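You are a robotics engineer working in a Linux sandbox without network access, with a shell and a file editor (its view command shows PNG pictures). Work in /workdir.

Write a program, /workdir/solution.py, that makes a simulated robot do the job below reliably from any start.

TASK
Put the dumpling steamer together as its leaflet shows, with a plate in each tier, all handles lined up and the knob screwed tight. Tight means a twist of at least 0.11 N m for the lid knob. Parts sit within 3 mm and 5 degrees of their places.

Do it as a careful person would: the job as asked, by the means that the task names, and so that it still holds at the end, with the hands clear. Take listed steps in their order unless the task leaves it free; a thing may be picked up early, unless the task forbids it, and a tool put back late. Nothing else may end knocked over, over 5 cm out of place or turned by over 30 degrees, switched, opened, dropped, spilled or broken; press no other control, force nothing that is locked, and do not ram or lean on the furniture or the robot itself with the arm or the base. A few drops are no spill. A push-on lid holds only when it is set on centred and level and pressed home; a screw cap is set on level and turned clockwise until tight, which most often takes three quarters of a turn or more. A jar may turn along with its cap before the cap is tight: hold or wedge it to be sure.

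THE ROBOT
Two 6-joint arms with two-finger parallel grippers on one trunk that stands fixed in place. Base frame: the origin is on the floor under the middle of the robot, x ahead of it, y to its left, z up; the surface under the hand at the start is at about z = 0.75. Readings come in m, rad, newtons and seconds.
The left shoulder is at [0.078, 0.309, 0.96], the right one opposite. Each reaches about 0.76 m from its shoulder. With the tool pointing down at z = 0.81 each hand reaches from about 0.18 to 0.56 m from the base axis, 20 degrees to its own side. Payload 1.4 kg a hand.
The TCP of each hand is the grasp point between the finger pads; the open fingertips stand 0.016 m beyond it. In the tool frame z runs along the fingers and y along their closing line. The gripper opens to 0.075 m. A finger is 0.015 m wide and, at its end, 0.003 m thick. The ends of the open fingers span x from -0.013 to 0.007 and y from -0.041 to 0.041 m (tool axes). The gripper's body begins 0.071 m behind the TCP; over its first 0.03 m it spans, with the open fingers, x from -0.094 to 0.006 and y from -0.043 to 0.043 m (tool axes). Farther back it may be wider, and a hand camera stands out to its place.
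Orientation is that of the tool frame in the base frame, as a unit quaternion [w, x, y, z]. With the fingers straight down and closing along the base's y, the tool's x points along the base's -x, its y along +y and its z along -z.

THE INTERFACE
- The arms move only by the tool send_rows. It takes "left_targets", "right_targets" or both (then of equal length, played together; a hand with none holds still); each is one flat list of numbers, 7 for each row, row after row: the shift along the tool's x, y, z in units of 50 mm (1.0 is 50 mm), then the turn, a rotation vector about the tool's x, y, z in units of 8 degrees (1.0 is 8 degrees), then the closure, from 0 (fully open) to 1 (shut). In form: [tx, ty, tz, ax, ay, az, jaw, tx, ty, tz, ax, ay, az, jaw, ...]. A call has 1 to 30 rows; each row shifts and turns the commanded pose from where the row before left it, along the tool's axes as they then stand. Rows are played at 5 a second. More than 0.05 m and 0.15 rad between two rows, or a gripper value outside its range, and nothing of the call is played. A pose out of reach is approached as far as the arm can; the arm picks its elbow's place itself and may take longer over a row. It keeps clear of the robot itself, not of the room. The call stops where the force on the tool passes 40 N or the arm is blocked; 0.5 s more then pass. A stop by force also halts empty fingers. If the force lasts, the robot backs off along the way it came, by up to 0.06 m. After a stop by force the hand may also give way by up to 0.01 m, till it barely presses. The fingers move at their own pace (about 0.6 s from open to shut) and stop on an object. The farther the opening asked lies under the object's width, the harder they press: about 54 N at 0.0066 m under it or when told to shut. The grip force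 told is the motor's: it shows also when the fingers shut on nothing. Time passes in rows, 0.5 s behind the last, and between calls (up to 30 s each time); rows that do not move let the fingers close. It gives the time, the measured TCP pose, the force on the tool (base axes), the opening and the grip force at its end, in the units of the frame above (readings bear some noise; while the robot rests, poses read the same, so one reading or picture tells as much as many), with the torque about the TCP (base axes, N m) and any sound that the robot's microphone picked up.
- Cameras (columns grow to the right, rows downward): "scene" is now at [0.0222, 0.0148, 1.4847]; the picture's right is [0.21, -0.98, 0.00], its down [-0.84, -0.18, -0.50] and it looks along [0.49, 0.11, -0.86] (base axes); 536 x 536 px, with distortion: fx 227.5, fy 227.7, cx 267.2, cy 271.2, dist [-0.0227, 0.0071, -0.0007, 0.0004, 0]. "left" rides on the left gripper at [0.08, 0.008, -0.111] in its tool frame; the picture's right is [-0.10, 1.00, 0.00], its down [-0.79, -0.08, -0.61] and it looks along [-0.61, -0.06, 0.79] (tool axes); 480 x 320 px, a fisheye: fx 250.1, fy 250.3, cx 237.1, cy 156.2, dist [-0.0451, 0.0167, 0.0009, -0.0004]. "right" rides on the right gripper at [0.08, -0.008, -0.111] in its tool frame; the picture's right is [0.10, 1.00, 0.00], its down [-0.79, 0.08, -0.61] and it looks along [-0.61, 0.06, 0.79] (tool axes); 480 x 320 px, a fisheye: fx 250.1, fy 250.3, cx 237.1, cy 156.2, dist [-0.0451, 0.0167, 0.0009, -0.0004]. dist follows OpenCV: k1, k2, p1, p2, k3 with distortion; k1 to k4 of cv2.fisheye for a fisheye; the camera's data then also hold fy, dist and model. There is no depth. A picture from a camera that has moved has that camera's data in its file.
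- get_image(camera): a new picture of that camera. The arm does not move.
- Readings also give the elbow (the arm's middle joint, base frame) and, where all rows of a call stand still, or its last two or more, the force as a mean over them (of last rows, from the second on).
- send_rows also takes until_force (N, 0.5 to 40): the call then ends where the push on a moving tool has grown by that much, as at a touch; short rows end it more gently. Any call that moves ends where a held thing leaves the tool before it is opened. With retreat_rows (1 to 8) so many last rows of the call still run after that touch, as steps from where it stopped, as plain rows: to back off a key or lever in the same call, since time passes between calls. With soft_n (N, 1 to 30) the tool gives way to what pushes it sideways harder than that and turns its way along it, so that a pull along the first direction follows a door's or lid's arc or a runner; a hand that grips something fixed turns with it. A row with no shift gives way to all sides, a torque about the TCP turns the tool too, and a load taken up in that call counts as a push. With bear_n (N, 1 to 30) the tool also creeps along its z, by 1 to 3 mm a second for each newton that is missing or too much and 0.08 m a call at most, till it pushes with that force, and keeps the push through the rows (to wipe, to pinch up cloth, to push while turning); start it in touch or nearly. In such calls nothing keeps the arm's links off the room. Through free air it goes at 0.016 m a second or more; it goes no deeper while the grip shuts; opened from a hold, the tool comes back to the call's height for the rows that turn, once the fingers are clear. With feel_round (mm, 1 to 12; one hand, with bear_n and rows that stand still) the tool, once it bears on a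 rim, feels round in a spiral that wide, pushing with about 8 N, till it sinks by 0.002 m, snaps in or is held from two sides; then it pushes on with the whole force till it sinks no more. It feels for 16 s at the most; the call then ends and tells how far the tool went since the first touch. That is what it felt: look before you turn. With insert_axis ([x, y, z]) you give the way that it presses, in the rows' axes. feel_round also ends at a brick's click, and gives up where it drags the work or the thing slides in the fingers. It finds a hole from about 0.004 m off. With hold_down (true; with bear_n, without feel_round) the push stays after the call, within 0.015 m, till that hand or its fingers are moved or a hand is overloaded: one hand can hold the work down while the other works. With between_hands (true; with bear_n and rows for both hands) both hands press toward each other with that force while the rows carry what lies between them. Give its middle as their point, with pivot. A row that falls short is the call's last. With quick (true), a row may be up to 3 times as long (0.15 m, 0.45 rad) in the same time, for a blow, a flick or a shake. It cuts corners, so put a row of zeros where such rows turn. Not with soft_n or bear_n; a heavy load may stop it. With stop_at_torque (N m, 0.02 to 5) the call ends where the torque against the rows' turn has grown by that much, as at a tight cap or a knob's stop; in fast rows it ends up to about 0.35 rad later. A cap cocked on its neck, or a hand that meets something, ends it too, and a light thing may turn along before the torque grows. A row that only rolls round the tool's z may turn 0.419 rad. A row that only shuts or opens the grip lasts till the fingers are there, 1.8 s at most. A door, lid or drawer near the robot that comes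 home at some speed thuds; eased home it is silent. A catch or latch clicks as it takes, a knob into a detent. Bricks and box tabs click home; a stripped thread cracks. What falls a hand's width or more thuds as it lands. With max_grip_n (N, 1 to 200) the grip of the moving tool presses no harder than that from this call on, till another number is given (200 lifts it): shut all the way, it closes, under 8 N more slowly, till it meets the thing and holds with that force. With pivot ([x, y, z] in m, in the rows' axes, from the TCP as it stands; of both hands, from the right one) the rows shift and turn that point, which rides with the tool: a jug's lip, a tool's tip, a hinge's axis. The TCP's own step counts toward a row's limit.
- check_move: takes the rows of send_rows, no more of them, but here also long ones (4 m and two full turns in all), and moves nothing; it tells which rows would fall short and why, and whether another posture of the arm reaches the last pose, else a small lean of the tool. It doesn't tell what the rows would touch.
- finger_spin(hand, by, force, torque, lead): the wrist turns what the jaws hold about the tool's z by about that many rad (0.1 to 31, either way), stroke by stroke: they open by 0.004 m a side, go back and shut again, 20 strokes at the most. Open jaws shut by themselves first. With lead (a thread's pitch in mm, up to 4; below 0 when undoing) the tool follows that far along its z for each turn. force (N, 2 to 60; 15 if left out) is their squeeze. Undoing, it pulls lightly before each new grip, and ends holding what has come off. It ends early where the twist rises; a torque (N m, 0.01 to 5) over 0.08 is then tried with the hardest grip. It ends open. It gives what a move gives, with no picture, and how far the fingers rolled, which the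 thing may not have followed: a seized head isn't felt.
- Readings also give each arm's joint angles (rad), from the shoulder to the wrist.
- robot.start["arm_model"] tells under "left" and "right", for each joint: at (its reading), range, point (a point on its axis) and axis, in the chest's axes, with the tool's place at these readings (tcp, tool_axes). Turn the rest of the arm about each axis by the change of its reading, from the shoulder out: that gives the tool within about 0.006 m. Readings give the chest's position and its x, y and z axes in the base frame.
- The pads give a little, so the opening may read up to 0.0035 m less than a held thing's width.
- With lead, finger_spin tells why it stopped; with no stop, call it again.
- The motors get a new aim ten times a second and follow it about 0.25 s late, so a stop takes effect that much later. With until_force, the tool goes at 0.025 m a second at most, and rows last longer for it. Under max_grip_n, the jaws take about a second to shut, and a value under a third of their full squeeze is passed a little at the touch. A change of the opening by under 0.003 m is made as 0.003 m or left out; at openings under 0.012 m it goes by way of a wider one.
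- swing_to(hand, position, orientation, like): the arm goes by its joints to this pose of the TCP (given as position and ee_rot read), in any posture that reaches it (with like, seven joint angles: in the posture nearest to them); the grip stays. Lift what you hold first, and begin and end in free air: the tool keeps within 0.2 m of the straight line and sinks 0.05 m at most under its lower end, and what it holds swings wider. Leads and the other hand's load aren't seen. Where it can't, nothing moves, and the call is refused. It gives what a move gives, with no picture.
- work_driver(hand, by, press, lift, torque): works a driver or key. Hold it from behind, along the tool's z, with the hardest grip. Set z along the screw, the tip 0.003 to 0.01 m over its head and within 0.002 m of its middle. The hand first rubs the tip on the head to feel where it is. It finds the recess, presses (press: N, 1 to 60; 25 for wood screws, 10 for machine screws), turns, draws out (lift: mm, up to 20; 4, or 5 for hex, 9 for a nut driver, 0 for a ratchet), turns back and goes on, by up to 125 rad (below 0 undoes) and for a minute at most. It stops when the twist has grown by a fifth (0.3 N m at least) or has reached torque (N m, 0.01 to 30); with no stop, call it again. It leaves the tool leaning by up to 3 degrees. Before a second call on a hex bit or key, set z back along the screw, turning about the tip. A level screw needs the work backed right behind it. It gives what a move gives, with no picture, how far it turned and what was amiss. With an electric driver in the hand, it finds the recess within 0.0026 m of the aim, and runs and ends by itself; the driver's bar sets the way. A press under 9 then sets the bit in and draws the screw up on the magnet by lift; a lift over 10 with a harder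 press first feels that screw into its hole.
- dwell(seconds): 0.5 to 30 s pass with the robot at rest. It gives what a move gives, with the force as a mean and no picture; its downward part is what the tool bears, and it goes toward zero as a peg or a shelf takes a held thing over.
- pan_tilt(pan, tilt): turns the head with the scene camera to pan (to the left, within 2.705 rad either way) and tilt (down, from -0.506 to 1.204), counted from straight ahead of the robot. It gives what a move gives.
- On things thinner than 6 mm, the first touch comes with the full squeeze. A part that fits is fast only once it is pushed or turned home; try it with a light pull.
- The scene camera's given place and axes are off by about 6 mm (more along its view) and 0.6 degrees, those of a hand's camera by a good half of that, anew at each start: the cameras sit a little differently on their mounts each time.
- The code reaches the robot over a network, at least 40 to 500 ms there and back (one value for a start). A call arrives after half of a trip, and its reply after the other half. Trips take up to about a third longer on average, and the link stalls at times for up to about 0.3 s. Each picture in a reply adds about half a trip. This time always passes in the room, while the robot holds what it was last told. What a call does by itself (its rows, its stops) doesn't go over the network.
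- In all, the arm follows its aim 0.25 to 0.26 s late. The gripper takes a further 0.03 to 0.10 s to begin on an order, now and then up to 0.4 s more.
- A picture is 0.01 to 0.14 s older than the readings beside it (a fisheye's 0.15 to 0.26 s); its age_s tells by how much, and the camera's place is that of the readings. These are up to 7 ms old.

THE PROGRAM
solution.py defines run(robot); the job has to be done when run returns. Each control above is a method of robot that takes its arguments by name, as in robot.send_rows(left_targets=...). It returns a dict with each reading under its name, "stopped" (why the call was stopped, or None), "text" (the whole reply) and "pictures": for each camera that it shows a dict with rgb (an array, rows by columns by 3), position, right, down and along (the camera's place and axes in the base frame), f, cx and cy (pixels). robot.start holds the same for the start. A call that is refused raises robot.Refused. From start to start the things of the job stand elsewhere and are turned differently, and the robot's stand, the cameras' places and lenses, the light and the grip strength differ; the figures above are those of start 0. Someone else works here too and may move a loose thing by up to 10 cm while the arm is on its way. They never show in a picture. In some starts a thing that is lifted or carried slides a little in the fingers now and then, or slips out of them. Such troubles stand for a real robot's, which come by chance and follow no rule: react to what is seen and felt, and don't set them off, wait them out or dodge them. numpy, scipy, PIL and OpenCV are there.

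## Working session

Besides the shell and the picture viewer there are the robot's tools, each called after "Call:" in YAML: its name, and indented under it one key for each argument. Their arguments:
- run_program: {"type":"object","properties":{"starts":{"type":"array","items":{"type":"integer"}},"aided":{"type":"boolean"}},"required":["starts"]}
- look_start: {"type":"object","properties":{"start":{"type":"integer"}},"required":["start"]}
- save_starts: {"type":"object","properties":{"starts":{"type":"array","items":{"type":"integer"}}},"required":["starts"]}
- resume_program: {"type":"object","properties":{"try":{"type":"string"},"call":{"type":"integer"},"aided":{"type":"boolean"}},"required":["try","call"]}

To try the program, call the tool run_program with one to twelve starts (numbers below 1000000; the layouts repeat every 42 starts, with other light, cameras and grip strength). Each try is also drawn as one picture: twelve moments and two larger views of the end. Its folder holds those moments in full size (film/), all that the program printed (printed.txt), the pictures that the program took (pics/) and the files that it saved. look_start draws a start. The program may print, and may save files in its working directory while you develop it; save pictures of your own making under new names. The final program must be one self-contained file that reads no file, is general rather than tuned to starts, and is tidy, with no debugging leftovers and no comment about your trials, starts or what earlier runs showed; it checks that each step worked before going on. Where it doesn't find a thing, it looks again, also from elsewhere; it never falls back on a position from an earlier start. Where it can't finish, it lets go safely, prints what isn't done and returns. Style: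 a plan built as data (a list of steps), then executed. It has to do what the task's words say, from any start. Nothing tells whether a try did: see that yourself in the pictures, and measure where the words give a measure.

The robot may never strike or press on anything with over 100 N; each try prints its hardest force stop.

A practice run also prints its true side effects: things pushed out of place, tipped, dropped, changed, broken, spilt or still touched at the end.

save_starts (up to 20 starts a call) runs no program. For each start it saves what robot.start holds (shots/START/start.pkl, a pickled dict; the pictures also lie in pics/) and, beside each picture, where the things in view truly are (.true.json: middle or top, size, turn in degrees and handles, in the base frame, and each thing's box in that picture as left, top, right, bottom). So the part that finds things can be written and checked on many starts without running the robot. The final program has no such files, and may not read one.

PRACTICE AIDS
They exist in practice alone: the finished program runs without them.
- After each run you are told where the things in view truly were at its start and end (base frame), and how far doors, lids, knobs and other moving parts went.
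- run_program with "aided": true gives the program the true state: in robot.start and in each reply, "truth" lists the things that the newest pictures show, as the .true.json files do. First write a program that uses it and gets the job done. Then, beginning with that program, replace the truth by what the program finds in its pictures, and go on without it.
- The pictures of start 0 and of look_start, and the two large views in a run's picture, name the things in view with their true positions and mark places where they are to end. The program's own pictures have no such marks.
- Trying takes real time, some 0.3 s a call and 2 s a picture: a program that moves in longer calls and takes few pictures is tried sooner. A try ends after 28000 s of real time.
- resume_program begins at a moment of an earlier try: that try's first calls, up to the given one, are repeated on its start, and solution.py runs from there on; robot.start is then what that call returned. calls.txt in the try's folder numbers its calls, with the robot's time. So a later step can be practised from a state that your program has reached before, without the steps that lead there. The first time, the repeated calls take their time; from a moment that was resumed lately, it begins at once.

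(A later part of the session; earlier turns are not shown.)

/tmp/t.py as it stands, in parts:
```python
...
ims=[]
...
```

Call:
resume_program:
  try: "007_start0"
  call: 415
  aided: true

```text
start 0: the program ran to its end; ended at 587 s after 37 calls; force stops 0; side effects: st knob is still touched; picture: runs/008_start0/film.png
truly, at the start (base frame, m): steamer pot middle [0.407, 0.154, 0.785], turned -91.0 degrees; steamer tier middle [0.346, 0.393, 0.784], turned -59.0 degrees; perforated plate middle [0.316, -0.077, 0.77], turned 172.0 degrees; steamer tier middle [0.516, 0.403, 0.784], turned -59.0 degrees; perforated plate middle [0.575, -0.093, 0.768], turned 76.0 degrees; steamer tier middle [0.334, 0.582, 0.784], turned -59.0 degrees; perforated plate middle [0.296, -0.248, 0.77], turned -2.0 degrees; steamer lid middle [0.504, 0.593, 0.78], turned -59.0 degrees; lid knob middle [0.486, -0.266, 0.77], turned 155.0 degrees; plate board middle [0.389, -0.143, 0.754], turned -94.0 degrees; tier board middle [0.425, 0.493, 0.754], turned -87.0 degrees
truly, at the end (base frame, m): steamer pot middle [0.409, 0.155, 0.785], turned -93.0 degrees; steamer tier middle [0.41, 0.154, 0.836], turned -102.0 degrees; perforated plate middle [0.316, -0.077, 0.77], turned 172.0 degrees; steamer tier middle [0.516, 0.403, 0.784], turned -59.0 degrees; perforated plate middle [0.575, -0.093, 0.768], turned 76.0 degrees; steamer tier middle [0.334, 0.582, 0.784], turned -59.0 degrees; perforated plate middle [0.296, -0.248, 0.77], turned -2.0 degrees; steamer lid middle [0.411, 0.153, 0.874], turned -110.0 degrees; lid knob middle [0.411, 0.153, 0.896], turned -159.0 degrees; plate board middle [0.389, -0.143, 0.754], turned -94.0 degrees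; tier board middle [0.425, 0.493, 0.754], turned -87.0 degrees; steamer leaflet middle [0.81, 0.182, 0.883], turned -84.0 degrees
03.0, 1) lid ([0.41, 0.154, 0.875], 150.0, 1) pot -92.0 T [-0.04, 0.24, 0.12] F [9.3, -5.7, 2.7] [0.4136, 0.1539, 0.9107] 0.0307 16.4 []
grip left 0.0447 0.1 None []
fix left t 534.0 cmd [0.4163 0.1568 0.91  ] err mm [-0.4 -0.2  0.9] rot [-0.  -0.2  0. ] F [-3.8, 1.0, -1.3] w 0.0447 stop None []
grip left 0.0307 16.1 None []
   turn knob ([0.41, 0.154, 0.897], 59.0, 0) lid ([0.41, 0.154, 0.874], 107.0, 0) pot -92.0 T [-0.18, 0.1, 0.12] F [3.5, -1.1, 2.5] [0.4134, 0.1526, 0.9107] 0.0307 15.7 []
grip left 0.0447 0.1 None []
fix left t 542.0 cmd [0.4163 0.1568 0.91  ] err mm [-0.2 -0.8  0.5] rot [-0.3 -0.2  0.2] F [5.3, -2.7, 1.5] w 0.0447 stop None []
grip left 0.0307 16.2 None []
   turn knob ([0.41, 0.153, 0.897], 16.0, 1) lid ([0.41, 0.153, 0.875], 64.0, 1) pot -92.0 T [-0.01, 0.12, 0.13] F [8.3, -4.1, 1.7] [0.4133, 0.1528, 0.9106] 0.0307 16.1 []
grip left 0.0447 0.1 None []
fix left t 550.1 cmd [0.4163 0.1568 0.91  ] err mm [0.2 0.3 0.8] rot [ 0.1 -0.   0.1] F [-8.9, 3.1, -2.2] w 0.0447 stop None []
grip left 0.0309 15.6 None []
   turn knob ([0.41, 0.153, 0.897], -28.0, 1) lid ([0.411, 0.153, 0.875], 20.0, 1) pot -93.0 T [-0.16, 0.32, 0.2] F [10.2, -4.7, 3.9] [0.4135, 0.1528, 0.9109] 0.0309 16.4 []
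grip left 0.045 0.2 None []
fix left t 558.5 cmd [0.4163 0.1568 0.91  ] err mm [ 0.2 -1.   0. ] rot [-0.2 -0.2  0.1] F [-3.4, 1.1, -0.6] w 0.045 stop None []
grip left 0.0307 16.4 None []
   turn knob ([0.41, 0.153, 0.897], -71.0, 1) lid ([0.411, 0.153, 0.875], -23.0, 1) pot -93.0 T [-0.06, -0.05, 0.15] F [-8.9, 3.8, 0.2] [0.414, 0.1535, 0.91] 0.0307 16.5 []
grip left 0.0447 0.1 None []
fix left t 566.6 cmd [0.4163 0.1568 0.91  ] err mm [0.2 0.  0.7] rot [ 0.3 -0.1  0.1] F [0.3, -0.6, 0.8] w 0.0447 stop None []
grip left 0.0309 16.0 None []
   turn knob ([0.411, 0.154, 0.897], -116.0, 1) lid ([0.411, 0.154, 0.875], -67.0, 1) pot -93.0 T [-0.15, 0.32, -0.01] F [10.4, -2.5, 3.4] [0.4135, 0.1537, 0.9099] 0.0309 15.8 []
grip left 0.045 0.1 None []
fix left t 576.8 cmd [0.4163 0.1568 0.91  ] err mm [-0.2 -0.5 -0.2] rot [0.3 0.2 0.1] F [-2.9, 0.5, -1.4] w 0.045 stop None []
grip left 0.0307 15.9 None []
   turn knob ([0.411, 0.154, 0.897], -159.0, 0) lid ([0.411, 0.154, 0.874], -110.0, 0) pot -93.0 T [-0.22, 0.31, 0.2] F [11.5, -4.0, 4.0] [0.4136, 0.1535, 0.9102] 0.0307 16.1 []
grip left 0.0447 0.1 None []
fix left t 584.8 cmd [0.4163 0.1568 0.91  ] err mm [-1.1 -1.1  0.2] rot [-0.2  0.2 -0. ] F [-3.1, 0.8, -1.0] w 0.0447 stop None []
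grip left 0.0309 16.2 None []
```

```bash
cd /workdir; cat $(ls -d runs/* | tail -1)/printed.txt | cut -c1-420 | grep -v -E '^(step|pre|down|fix|away|show|obs|over|up|via|lift|grip) '; tail -1 runs/008*/calls.txt
```

```text
    knob ([0.409, 0.154, 0.896], 146.0, 0) lid ([0.409, 0.154, 0.874], -179.0, 0) pot -92.0 T [0.07, 0.0, 0.08] F [-0.5, -1.1, -0.3] [0.4163, 0.1568, 0.91] 0.0307 16.3 ['taken']
   turn knob ([0.409, 0.154, 0.897], 103.0, 1) lid ([0.41, 0.154, 0.875], 150.0, 1) pot -92.0 T [-0.04, 0.24, 0.12] F [9.3, -5.7, 2.7] [0.4136, 0.1539, 0.9107] 0.0307 16.4 []
   turn knob ([0.41, 0.154, 0.897], 59.0, 0) lid ([0.41, 0.154, 0.874], 107.0, 0) pot -92.0 T [-0.18, 0.1, 0.12] F [3.5, -1.1, 2.5] [0.4134, 0.1526, 0.9107] 0.0307 15.7 []
   turn knob ([0.41, 0.153, 0.897], 16.0, 1) lid ([0.41, 0.153, 0.875], 64.0, 1) pot -92.0 T [-0.01, 0.12, 0.13] F [8.3, -4.1, 1.7] [0.4133, 0.1528, 0.9106] 0.0307 16.1 []
   turn knob ([0.41, 0.153, 0.897], -28.0, 1) lid ([0.411, 0.153, 0.875], 20.0, 1) pot -93.0 T [-0.16, 0.32, 0.2] F [10.2, -4.7, 3.9] [0.4135, 0.1528, 0.9109] 0.0309 16.4 []
   turn knob ([0.41, 0.153, 0.897], -71.0, 1) lid ([0.411, 0.153, 0.875], -23.0, 1) pot -93.0 T [-0.06, -0.05, 0.15] F [-8.9, 3.8, 0.2] [0.414, 0.1535, 0.91] 0.0307 16.5 []
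   turn knob ([0.411, 0.154, 0.897], -116.0, 1) lid ([0.411, 0.154, 0.875], -67.0, 1) pot -93.0 T [-0.15, 0.32, -0.01] F [10.4, -2.5, 3.4] [0.4135, 0.1537, 0.9099] 0.0309 15.8 []
   turn knob ([0.411, 0.154, 0.897], -159.0, 0) lid ([0.411, 0.154, 0.874], -110.0, 0) pot -93.0 T [-0.22, 0.31, 0.2] F [11.5, -4.0, 4.0] [0.4136, 0.1535, 0.9102] 0.0307 16.1 []
452 586.8 s get_image
```

```bash
cd /workdir; ls; ls dev runs; cat dev/lib0.py dev/lib1.py dev/kin.py
```

```text
dev
pics
runs
shots
solution.py
start0
dev:
e1.py
e2.py
e3.py
e4.py
e4b.py
kin.py
kin0.py
lib0.py
lib1.py
mont.py
vis0.py

runs:
003_start0
004_start0
005_start0
006_start0
007_start0
008_start0
import numpy as np, pickle, time, json, os
from scipy.spatial.transform import Rotation as Rot
np.set_printoptions(precision=4, suppress=True, linewidth=200)
def quat_R(q): return Rot.from_quat([q[1],q[2],q[3],q[0]]).as_matrix()
def R_quat(R):
    q=Rot.from_matrix(R).as_quat(); return [float(q[3]),float(q[0]),float(q[1]),float(q[2])]
DOWN=np.diag([-1.,1.,-1.])
def Rz(a): return Rot.from_rotvec([0,0,np.radians(a)]).as_matrix()
def Ry(a): return Rot.from_rotvec([0,np.radians(a),0]).as_matrix()
def Rx(a): return Rot.from_rotvec([np.radians(a),0,0]).as_matrix()
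class Bot:
    def __init__(s,robot):
        s.r=robot; s.last=robot.start; s.log=[]
        s.cmd={h:s.pose(h) for h in('left','right')}
        s.jaw={'left':0.,'right':0.}
    def pose(s,h): return np.array(s.last[h+'_position'],float), quat_R(s.last[h+'_ee_rot'])
    def take(s,rep,tag=''):
        s.last={**s.last,**rep}; s.log.append((tag,rep)); return rep
    def rows(s,h,p,R,step=.04,astep=.14,jaw=None):
        p0,R0=s.cmd[h]; p=np.array(p,float)
        rv=Rot.from_matrix(R0.T@R).as_rotvec()
        n=max(1,int(np.ceil(max(np.linalg.norm(p-p0)/step,np.linalg.norm(rv)/astep))))
        if jaw is not None: s.jaw[h]=jaw
        out=[];Rc=R0
        for i in range(n):
            out.append(list(Rc.T@(p-p0)/n/.05)+list(rv/n/np.radians(8))+[s.jaw[h]])
            Rc=Rc@Rot.from_rotvec(rv/n).as_matrix()
        s.cmd[h]=(p,R)
        return out
    def move(s,h,p,R=None,step=.04,astep=.14,jaw=None,still=0,tag='',**kw):
        if R is None: R=s.cmd[h][1]
        rows=s.rows(h,p,R,step,astep,jaw)+[[0]*6+[s.jaw[h]]]*still
        for i in range(0,len(rows),30):
            t=time.time()
            rep=s.take(s.r.send_rows(**{h+'_targets':[float(x) for r in rows[i:i+30] for x in r]},**kw),tag)
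        pm,Rm=s.pose(h)
        print(tag,h,'t',rep['time_s'],'cmd',np.array(p),'err mm',(pm-p)*1e3,'rot',np.degrees(Rot.from_matrix(Rm@R.T).as_rotvec()).round(1),'F',rep[h+'_contact_force'],'w',rep[h+'_gripper_width'],'stop',rep['stopped'],list(rep.get('pictures',{})),flush=True)
        return rep
    def img(s,c,tag=''): return s.take(s.r.get_image(camera=c),tag)
    def save(s): pickle.dump(s.log,open('log.pkl','wb'))
def things(rep,name): return [t for t in rep.get('truth',[]) if name in t['name']]
class Bot2(Bot):
    def go(s,h,p,R=None,tol=None,**kw):
        if R is None: R=s.cmd[h][1]
        q,m=ik(h,np.array(p,float),R)
        if m<0: print('UNREACHABLE',h,p,q,m)
        for k in range(4):
            s.cmd[h]=s.pose(h)
            rep=s.move(h,p,R,**kw)
            if tol is None or rep['stopped'] or np.linalg.norm(s.pose(h)[0]-p)<tol: break
        return rep
    def grip(s,h,jaw,**kw):
        s.jaw[h]=jaw
        rep=s.take(s.r.send_rows(**{h+'_targets':[0]*6+[jaw]},**kw),'grip')
        print('grip',h,rep[h+'_gripper_width'],rep[h+'_grip_force'],rep['stopped'],extra(rep))
        return rep
    def near(s,name,p):
        T=things(s.last,name)
        return min(T,key=lambda t:np.linalg.norm(np.array(t['centre'])[:2]-p[:2])) if T else None
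def extra(r): return [l for l in r['text'].split('\n') if not l.startswith(('left_','right_','chest','head','time','left joints','right joints'))]
def tool(yaw,tilt): return Rz(yaw)@Ry(-tilt)@DOWN
LO=np.array([-2.58,-1.535,.035,-1.535,.035,-2.059]); HI=np.array([3.02,2.059,3.054,1.535,3.106,2.059])
def ik(h,p,R):
    """p (...,3), R (...,3,3) -> q (...,6), margin"""
    s=1. if h=='left' else -1.
    p=np.asarray(p,float)
    W=p-R@np.array([.044,0,.1663])-np.array([.06,.3*s,.96])
    psi=np.arctan2(W[...,1],W[...,0]); c,sn=np.cos(psi),np.sin(psi)
    M=R@DOWN
    r0=c[...,None]*M[...,0,:]+sn[...,None]*M[...,1,:]; r1=-sn[...,None]*M[...,0,:]+c[...,None]*M[...,1,:]; r2=M[...,2,:]
    beta=-np.arcsin(np.clip(r1[...,2],-1,1)); phi=np.arctan2(r0[...,2],r2[...,2]); gam=np.arctan2(r1[...,0],r1[...,1])
    a=np.hypot(W[...,0],W[...,1])-.02+.074*np.sin(phi); b=W[...,2]+.074*np.cos(phi)
    L1=.264;L2=np.hypot(.245,.06);d=np.hypot(a,b)
    ce=(d*d-L1*L1-L2*L2)/(2*L1*L2); e=np.arccos(np.clip(ce,-1,1))
    q2=np.arctan2(a,b)-np.arctan2(L2*np.sin(e),L1+L2*np.cos(e))
    q3=e+np.arctan2(.06,.245)
    q4=phi-q2-q3+np.pi
    q=np.stack([-s*psi,q2,q3,q4,np.pi/2+s*beta,s*gam],-1)
    m=np.minimum(q-LO,HI-q).min(-1)
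    m=np.where(ce>1,np.minimum(m,(1-ce)*3),np.minimum(m,e-.15))
    return q,m
```

```bash
cd /workdir; cat dev/vis0.py dev/mont.py; cat dev/e4b.py; cat shots/0/pics/*scene*.true.json | head -120
```

```text
import cv2
class Cam:
    def __init__(s,d):
        s.p=np.array(d['position'],float); A=np.array([d['right'],d['down'],d['along']],float).T
        u,_,v=np.linalg.svd(A); s.R=u@v
        s.f=np.array([d['f'],d['fy']]); s.c=np.array([d['cx'],d['cy']]); s.k=np.array(d['dist']); s.fish=d['model']=='fisheye'
        s.rgb=d.get('rgb')
    def pix(s,X):
        if s.fish:
            r=np.hypot(X[...,0],X[...,1])+1e-12; t=np.arctan2(r,X[...,2]); t2=t*t;k=s.k
            return X[...,:2]*(t*(1+t2*(k[0]+t2*(k[1]+t2*(k[2]+t2*k[3]))))/r)[...,None]*s.f+s.c
        x=X[...,0]/X[...,2];y=X[...,1]/X[...,2];r2=x*x+y*y;k=s.k
        g=1+r2*(k[0]+r2*(k[1]+r2*k[4]))
        return np.stack([x*g+2*k[2]*x*y+k[3]*(r2+2*x*x),y*g+k[2]*(r2+2*y*y)+2*k[3]*x*y],-1)*s.f+s.c
    def proj(s,P): return s.pix((P-s.p)@s.R)
def circ(r,z,n=90):
    a=np.arange(n)*2*np.pi/n; return np.stack([r*np.cos(a),r*np.sin(a),a*0+z],-1)
import sys,pickle,cv2,numpy as np
# usage: mont.py run cols scale idx...   (indices into the pictures of log.pkl)
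run=sys.argv[1]; cols=int(sys.argv[2]); sc=float(sys.argv[3])
L=pickle.load(open(f'runs/{run}/log.pkl','rb'))
P=[(t,c,p) for t,r in L for c,p in r.get('pictures',{}).items()]
if len(sys.argv)==4: print([(i,t,c) for i,(t,c,p) in enumerate(P)]); sys.exit()
ims=[]
for i in map(int,sys.argv[4:]):
    t,c,p=P[i]; im=p['rgb'][...,::-1]
    im=im[::-1,::-1] if c!='scene' else im[100:420,28:508]
    im=cv2.resize(im,None,fx=sc,fy=sc,interpolation=cv2.INTER_CUBIC)
    cv2.putText(im,f'{i} {t} {c}',(5,20),0,.6,(0,255,255),2); ims.append(im)
while len(ims)%cols: ims.append(ims[0]*0)
cv2.imwrite('/tmp/a.png',np.vstack([np.hstack(ims[i:i+cols]) for i in range(0,len(ims),cols)]))
def run(robot):
    b=Bot2(robot)
    def kn(tag=''): 
        t=b.near('knob',[0,0]); l=b.near('steamer lid',[0,0]); p=b.near('pot',[0,0]); print('  ',tag,'knob',t and (t['centre'],t['yaw'],t['tilt']),'lid',l and (l['centre'],l['yaw'],l['tilt']),'pot',p and p['yaw'],'T',b.last['left_ft_torque'],'F',b.last['left_contact_force'],b.last['left_position'],b.last['left_gripper_width'],b.last['left_grip_force'],extra(b.last)); return t
    def turn(deg,c,n,**kw):
        p,R=b.pose('left'); b.cmd['left']=(p,R); rows=[]
        for i in range(1,n+1):
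            Q=Rz(deg*i/n); rows+=b.rows('left',c+Q@(p-c),Q@R)
        b.take(robot.send_rows(left_targets=[float(x) for r in rows for x in r],**kw))
    try:
        b.jaw['left']=1
        b.img('right'); kn()
        p,R=b.pose('left'); c=p+[-.0055,-.0015,0]
        for s in range(7):
            turn(-45,c,7); kn('turn')
            b.grip('left',.4)
            turn(45,c,7); b.go('left',p,R,tag='fix')
            b.grip('left',1,max_grip_n=20)
        b.img('right')
    finally:
        b.save()
{"time_s": 0.0, "things": [{"name": "steamer pot", "centre": [0.407, 0.154, 0.785], "size": [0.188, 0.144, 0.07], "yaw": -91.0, "tilt": 0, "foot_top_z": [0.75, 0.82], "box": [225, 250, 280, 294]}, {"name": "steamer tier", "centre": [0.346, 0.393, 0.784], "size": [0.188, 0.144, 0.052], "yaw": -59.0, "tilt": 0, "foot_top_z": [0.758, 0.81], "box": [154, 254, 210, 295]}, {"name": "perforated plate", "centre": [0.316, -0.077, 0.77], "size": [0.134, 0.134, 0.025], "yaw": 172.0, "tilt": 0, "foot_top_z": [0.758, 0.783], "box": [293, 293, 334, 330]}, {"name": "steamer tier", "centre": [0.516, 0.403, 0.784], "size": [0.188, 0.144, 0.052], "yaw": -59.0, "tilt": 0, "foot_top_z": [0.758, 0.81], "box": [171, 219, 221, 255]}, {"name": "perforated plate", "centre": [0.575, -0.093, 0.768], "size": [0.134, 0.134, 0.025], "yaw": 76.0, "tilt": 5, "foot_top_z": [0.749, 0.788], "box": [307, 237, 341, 265]}, {"name": "steamer tier", "centre": [0.334, 0.582, 0.784], "size": [0.188, 0.144, 0.052], "yaw": -59.0, "tilt": 0, "foot_top_z": [0.758, 0.81], "box": [104, 248, 159, 288]}, {"name": "perforated plate", "centre": [0.296, -0.248, 0.77], "size": [0.134, 0.134, 0.025], "yaw": -2.0, "tilt": 0, "foot_top_z": [0.758, 0.783], "box": [343, 307, 386, 348]}, {"name": "steamer lid", "centre": [0.504, 0.593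, 0.78], "size": [0.188, 0.144, 0.044], "yaw": -59.0, "tilt": 0, "foot_top_z": [0.758, 0.802], "box": [128, 221, 177, 250]}, {"name": "lid knob", "centre": [0.486, -0.266, 0.77], "size": [0.032, 0.032, 0.024], "yaw": 155.0, "tilt": 0, "foot_top_z": [0.758, 0.782]}, {"name": "plate board", "centre": [0.389, -0.143, 0.754], "size": [0.32, 0.32, 0.008], "yaw": -94.0, "tilt": 0, "foot_top_z": [0.75, 0.758], "box": [279, 250, 381, 354]}, {"name": "tier board", "centre": [0.425, 0.493, 0.754], "size": [0.37, 0.33, 0.008], "yaw": -87.0, "tilt": 0, "foot_top_z": [0.75, 0.758], "box": [107, 223, 225, 302]}]}
```

View /workdir/start0/pics/000_scene.png

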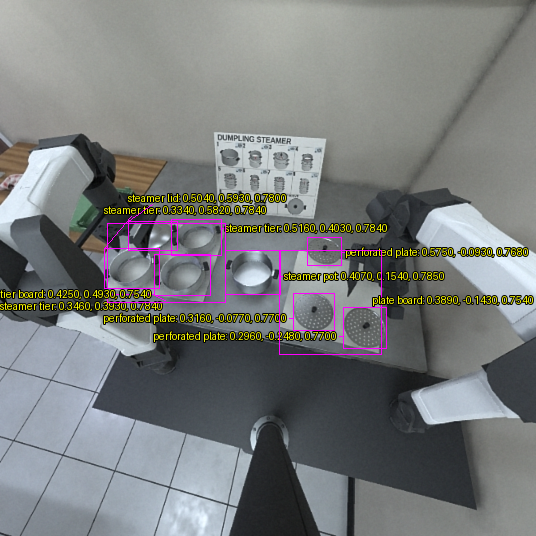

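```bash
cd /workdir; python3 dev/mont.py 003_start0 1 1; python3 dev/mont.py 004_start0 1 1; python3 dev/mont.py 005_start0 1 1
```

```text
[(0, '', 'left'), (1, 'leaflet', 'left'), (2, 'leaflet', 'left'), (3, 'leaflet', 'left'), (4, 'leaflet', 'left'), (5, 'pot', 'left'), (6, 'tier', 'left'), (7, 'tier', 'left'), (8, 'lid', 'left'), (9, 'lid', 'left'), (10, 'lid', 'left'), (11, 'plate', 'right'), (12, 'plate', 'right'), (13, 'knob', 'right'), (14, 'knob', 'right'), (15, '', 'scene')]
[(0, 'pre', 'left'), (1, 'down', 'left'), (2, 'gripped', 'left'), (3, 'lifted', 'left'), (4, 'show', 'left'), (5, 'side', 'right'), (6, 'side', 'right'), (7, 'side', 'right'), (8, 'over', 'left'), (9, 'over', 'left'), (10, 'over', 'left'), (11, 'over', 'left'), (12, 'side', 'right'), (13, 'sunk', 'left'), (14, 'side', 'right'), (15, 'rel', 'left'), (16, 'side', 'right'), (17, 'up', 'left'), (18, 'pre', 'left'), (19, 'pre', 'left'), (20, 'down', 'left'), (21, 'gripped', 'left'), (22, 'lifted', 'left'), (23, 'show', 'left'), (24, 'side', 'right'), (25, 'side', 'right'), (26, 'over', 'left'), (27, 'over', 'left'), (28, 'over', 'left'), (29, 'over', 'left'), (30, 'rel', 'left'), (31, 'up', 'left')]
[(0, 'pre', 'right'), (1, 'down', 'right'), (2, 'gripped', 'right'), (3, 'lifted', 'right'), (4, 'show', 'right'), (5, 'show', 'right'), (6, 'under', 'left'), (7, 'rel', 'right'), (8, 'pre', 'left'), (9, 'down', 'left'), (10, 'gripped', 'left'), (11, 'lifted', 'left'), (12, 'over', 'left'), (13, 'over', 'left'), (14, 'over', 'left'), (15, 'over', 'left'), (16, 'side', 'right'), (17, 'sunk', 'left'), (18, 'side', 'right'), (19, 'side', 'right'), (20, 'side', 'right'), (21, 'side', 'right'), (22, 'side', 'right'), (23, 'side', 'right')]
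```

```bash
cd /workdir; python3 dev/mont.py 003_start0 3 1.2 2 5 6 7 8 10 11 12 13; cp /tmp/a.png /tmp/a1.png; python3 dev/mont.py 004_start0 3 1.2 0 2 4 8 11 12 17 19 21 26 29 31
```

```text
(no output)
```

View /tmp/a1.png

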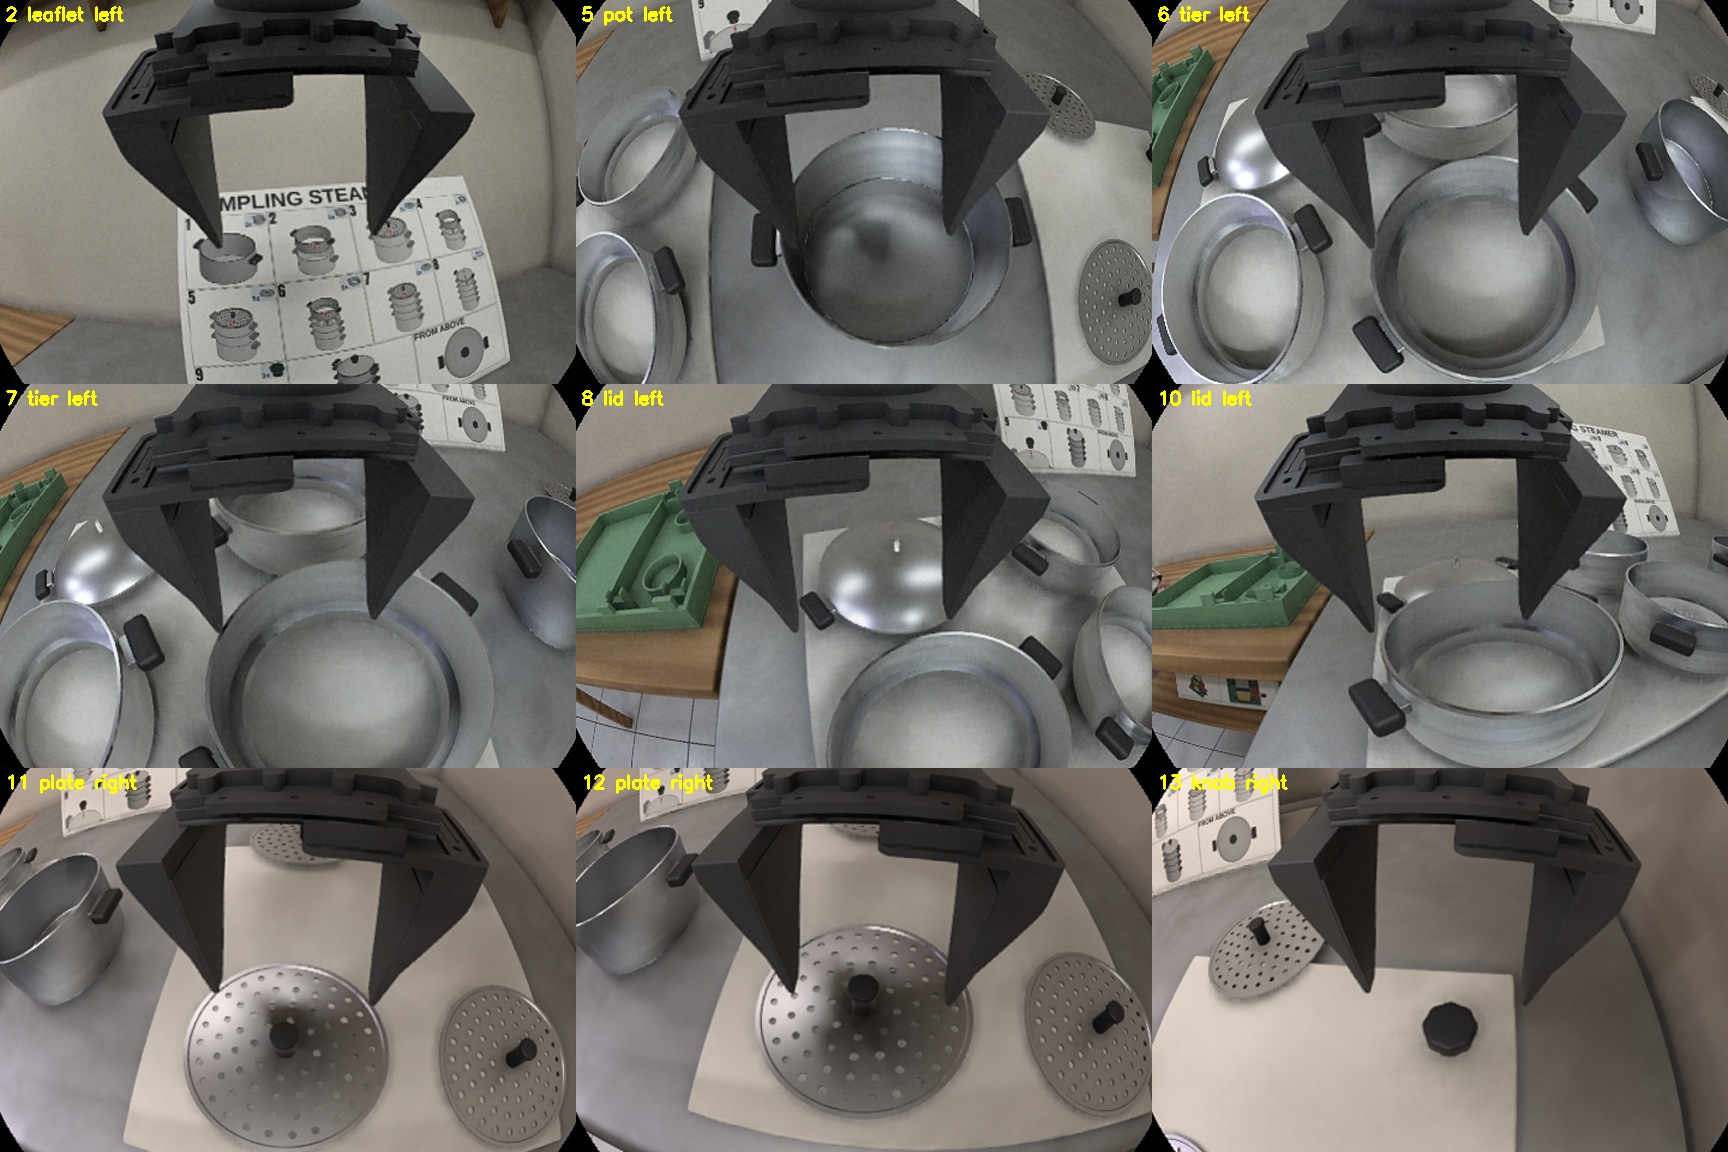

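View /tmp/a.png

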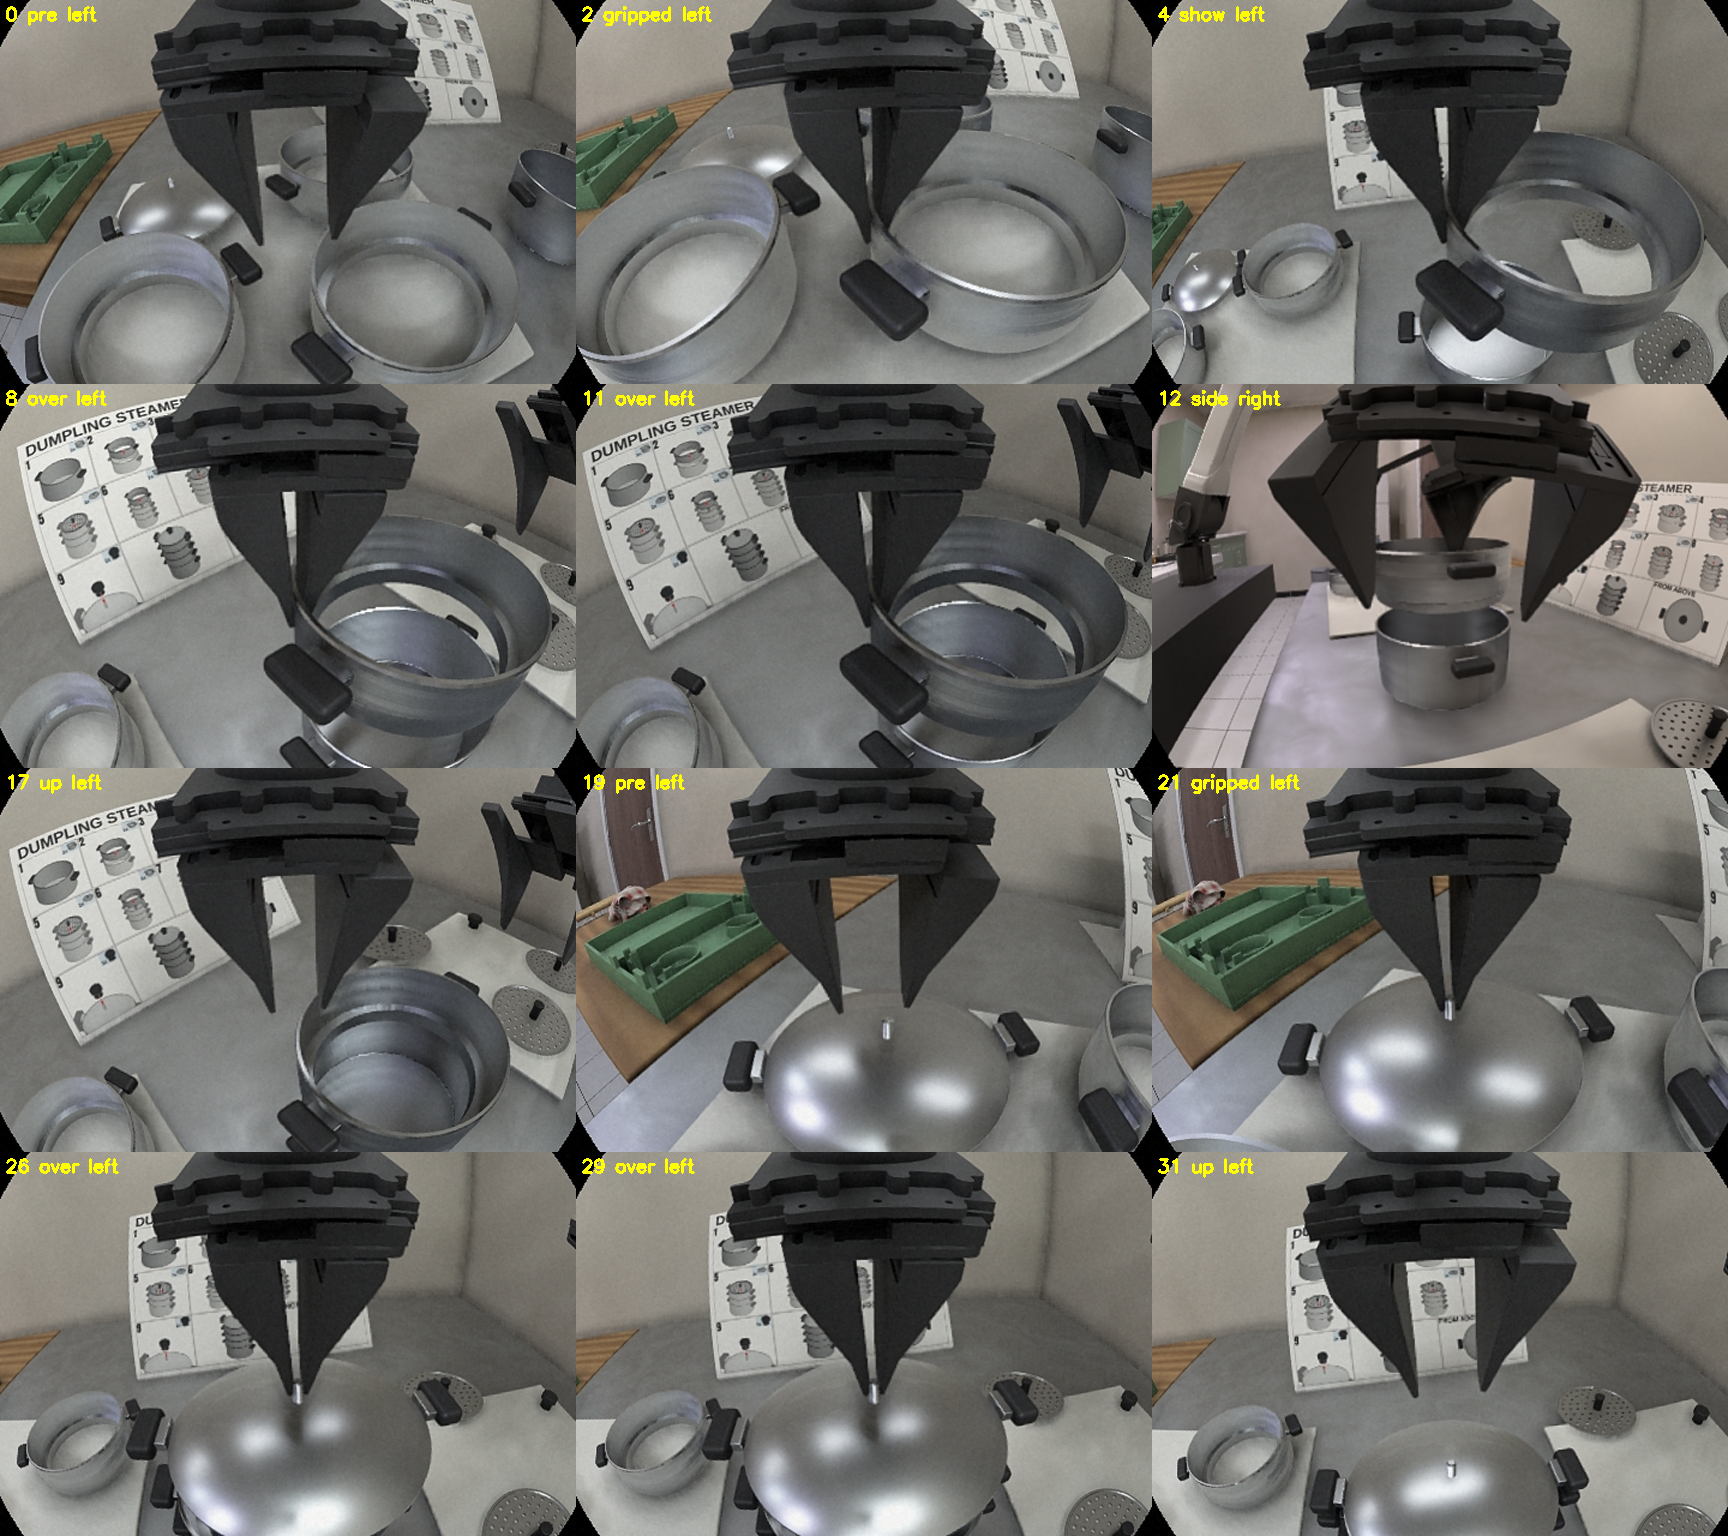

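```bash
cd /workdir; cat > dev/crop.py <<'E'
import sys,pickle,cv2,numpy as np
# usage: crop.py cols size run:idx:x:y:w ...  (x,y centre in the rotated picture)
cols=int(sys.argv[1]); S=int(sys.argv[2]); ims=[]; C={}
for a in sys.argv[3:]:
    run,i,x,y,w=a.split(':'); i,x,y,w=int(i),float(x),float(y),float(w)
    if run not in C:
        import glob
        L=pickle.load(open(glob.glob(f'runs/{run}*')[0]+'/log.pkl','rb')); C[run]=[(t,c,p) for t,r in L for c,p in r.get('pictures',{}).items()]
    t,c,p=C[run][i]; im=p['rgb'][...,::-1]
    if c!='scene': im=im[::-1,::-1]
    k=S/w; M=np.array([[k,0,S/2-k*x],[0,k,S/2-k*y]])
    im=cv2.warpAffine(np.ascontiguousarray(im),M,(S,S),flags=cv2.INTER_CUBIC)
    im=(255*(im/255.)**.7).astype(np.uint8)
    cv2.putText(im,a,(5,20),0,.6,(0,255,255),2); ims.append(im)
while len(ims)%cols: ims.append(ims[0]*0)
cv2.imwrite('/tmp/a.png',np.vstack([np.hstack(ims[i:i+cols]) for i in range(0,len(ims),cols)]))
E
python3 dev/crop.py 3 520 004:12:245:180:170 004:2:270:235:130 004:8:370:220:230 004:25:245:150:170 004:21:130:240:90 004:21:250:205:70 003:12:240:200:110 005:5:240:200:110 005:16:245:160:110
```

```text
(no output)
```

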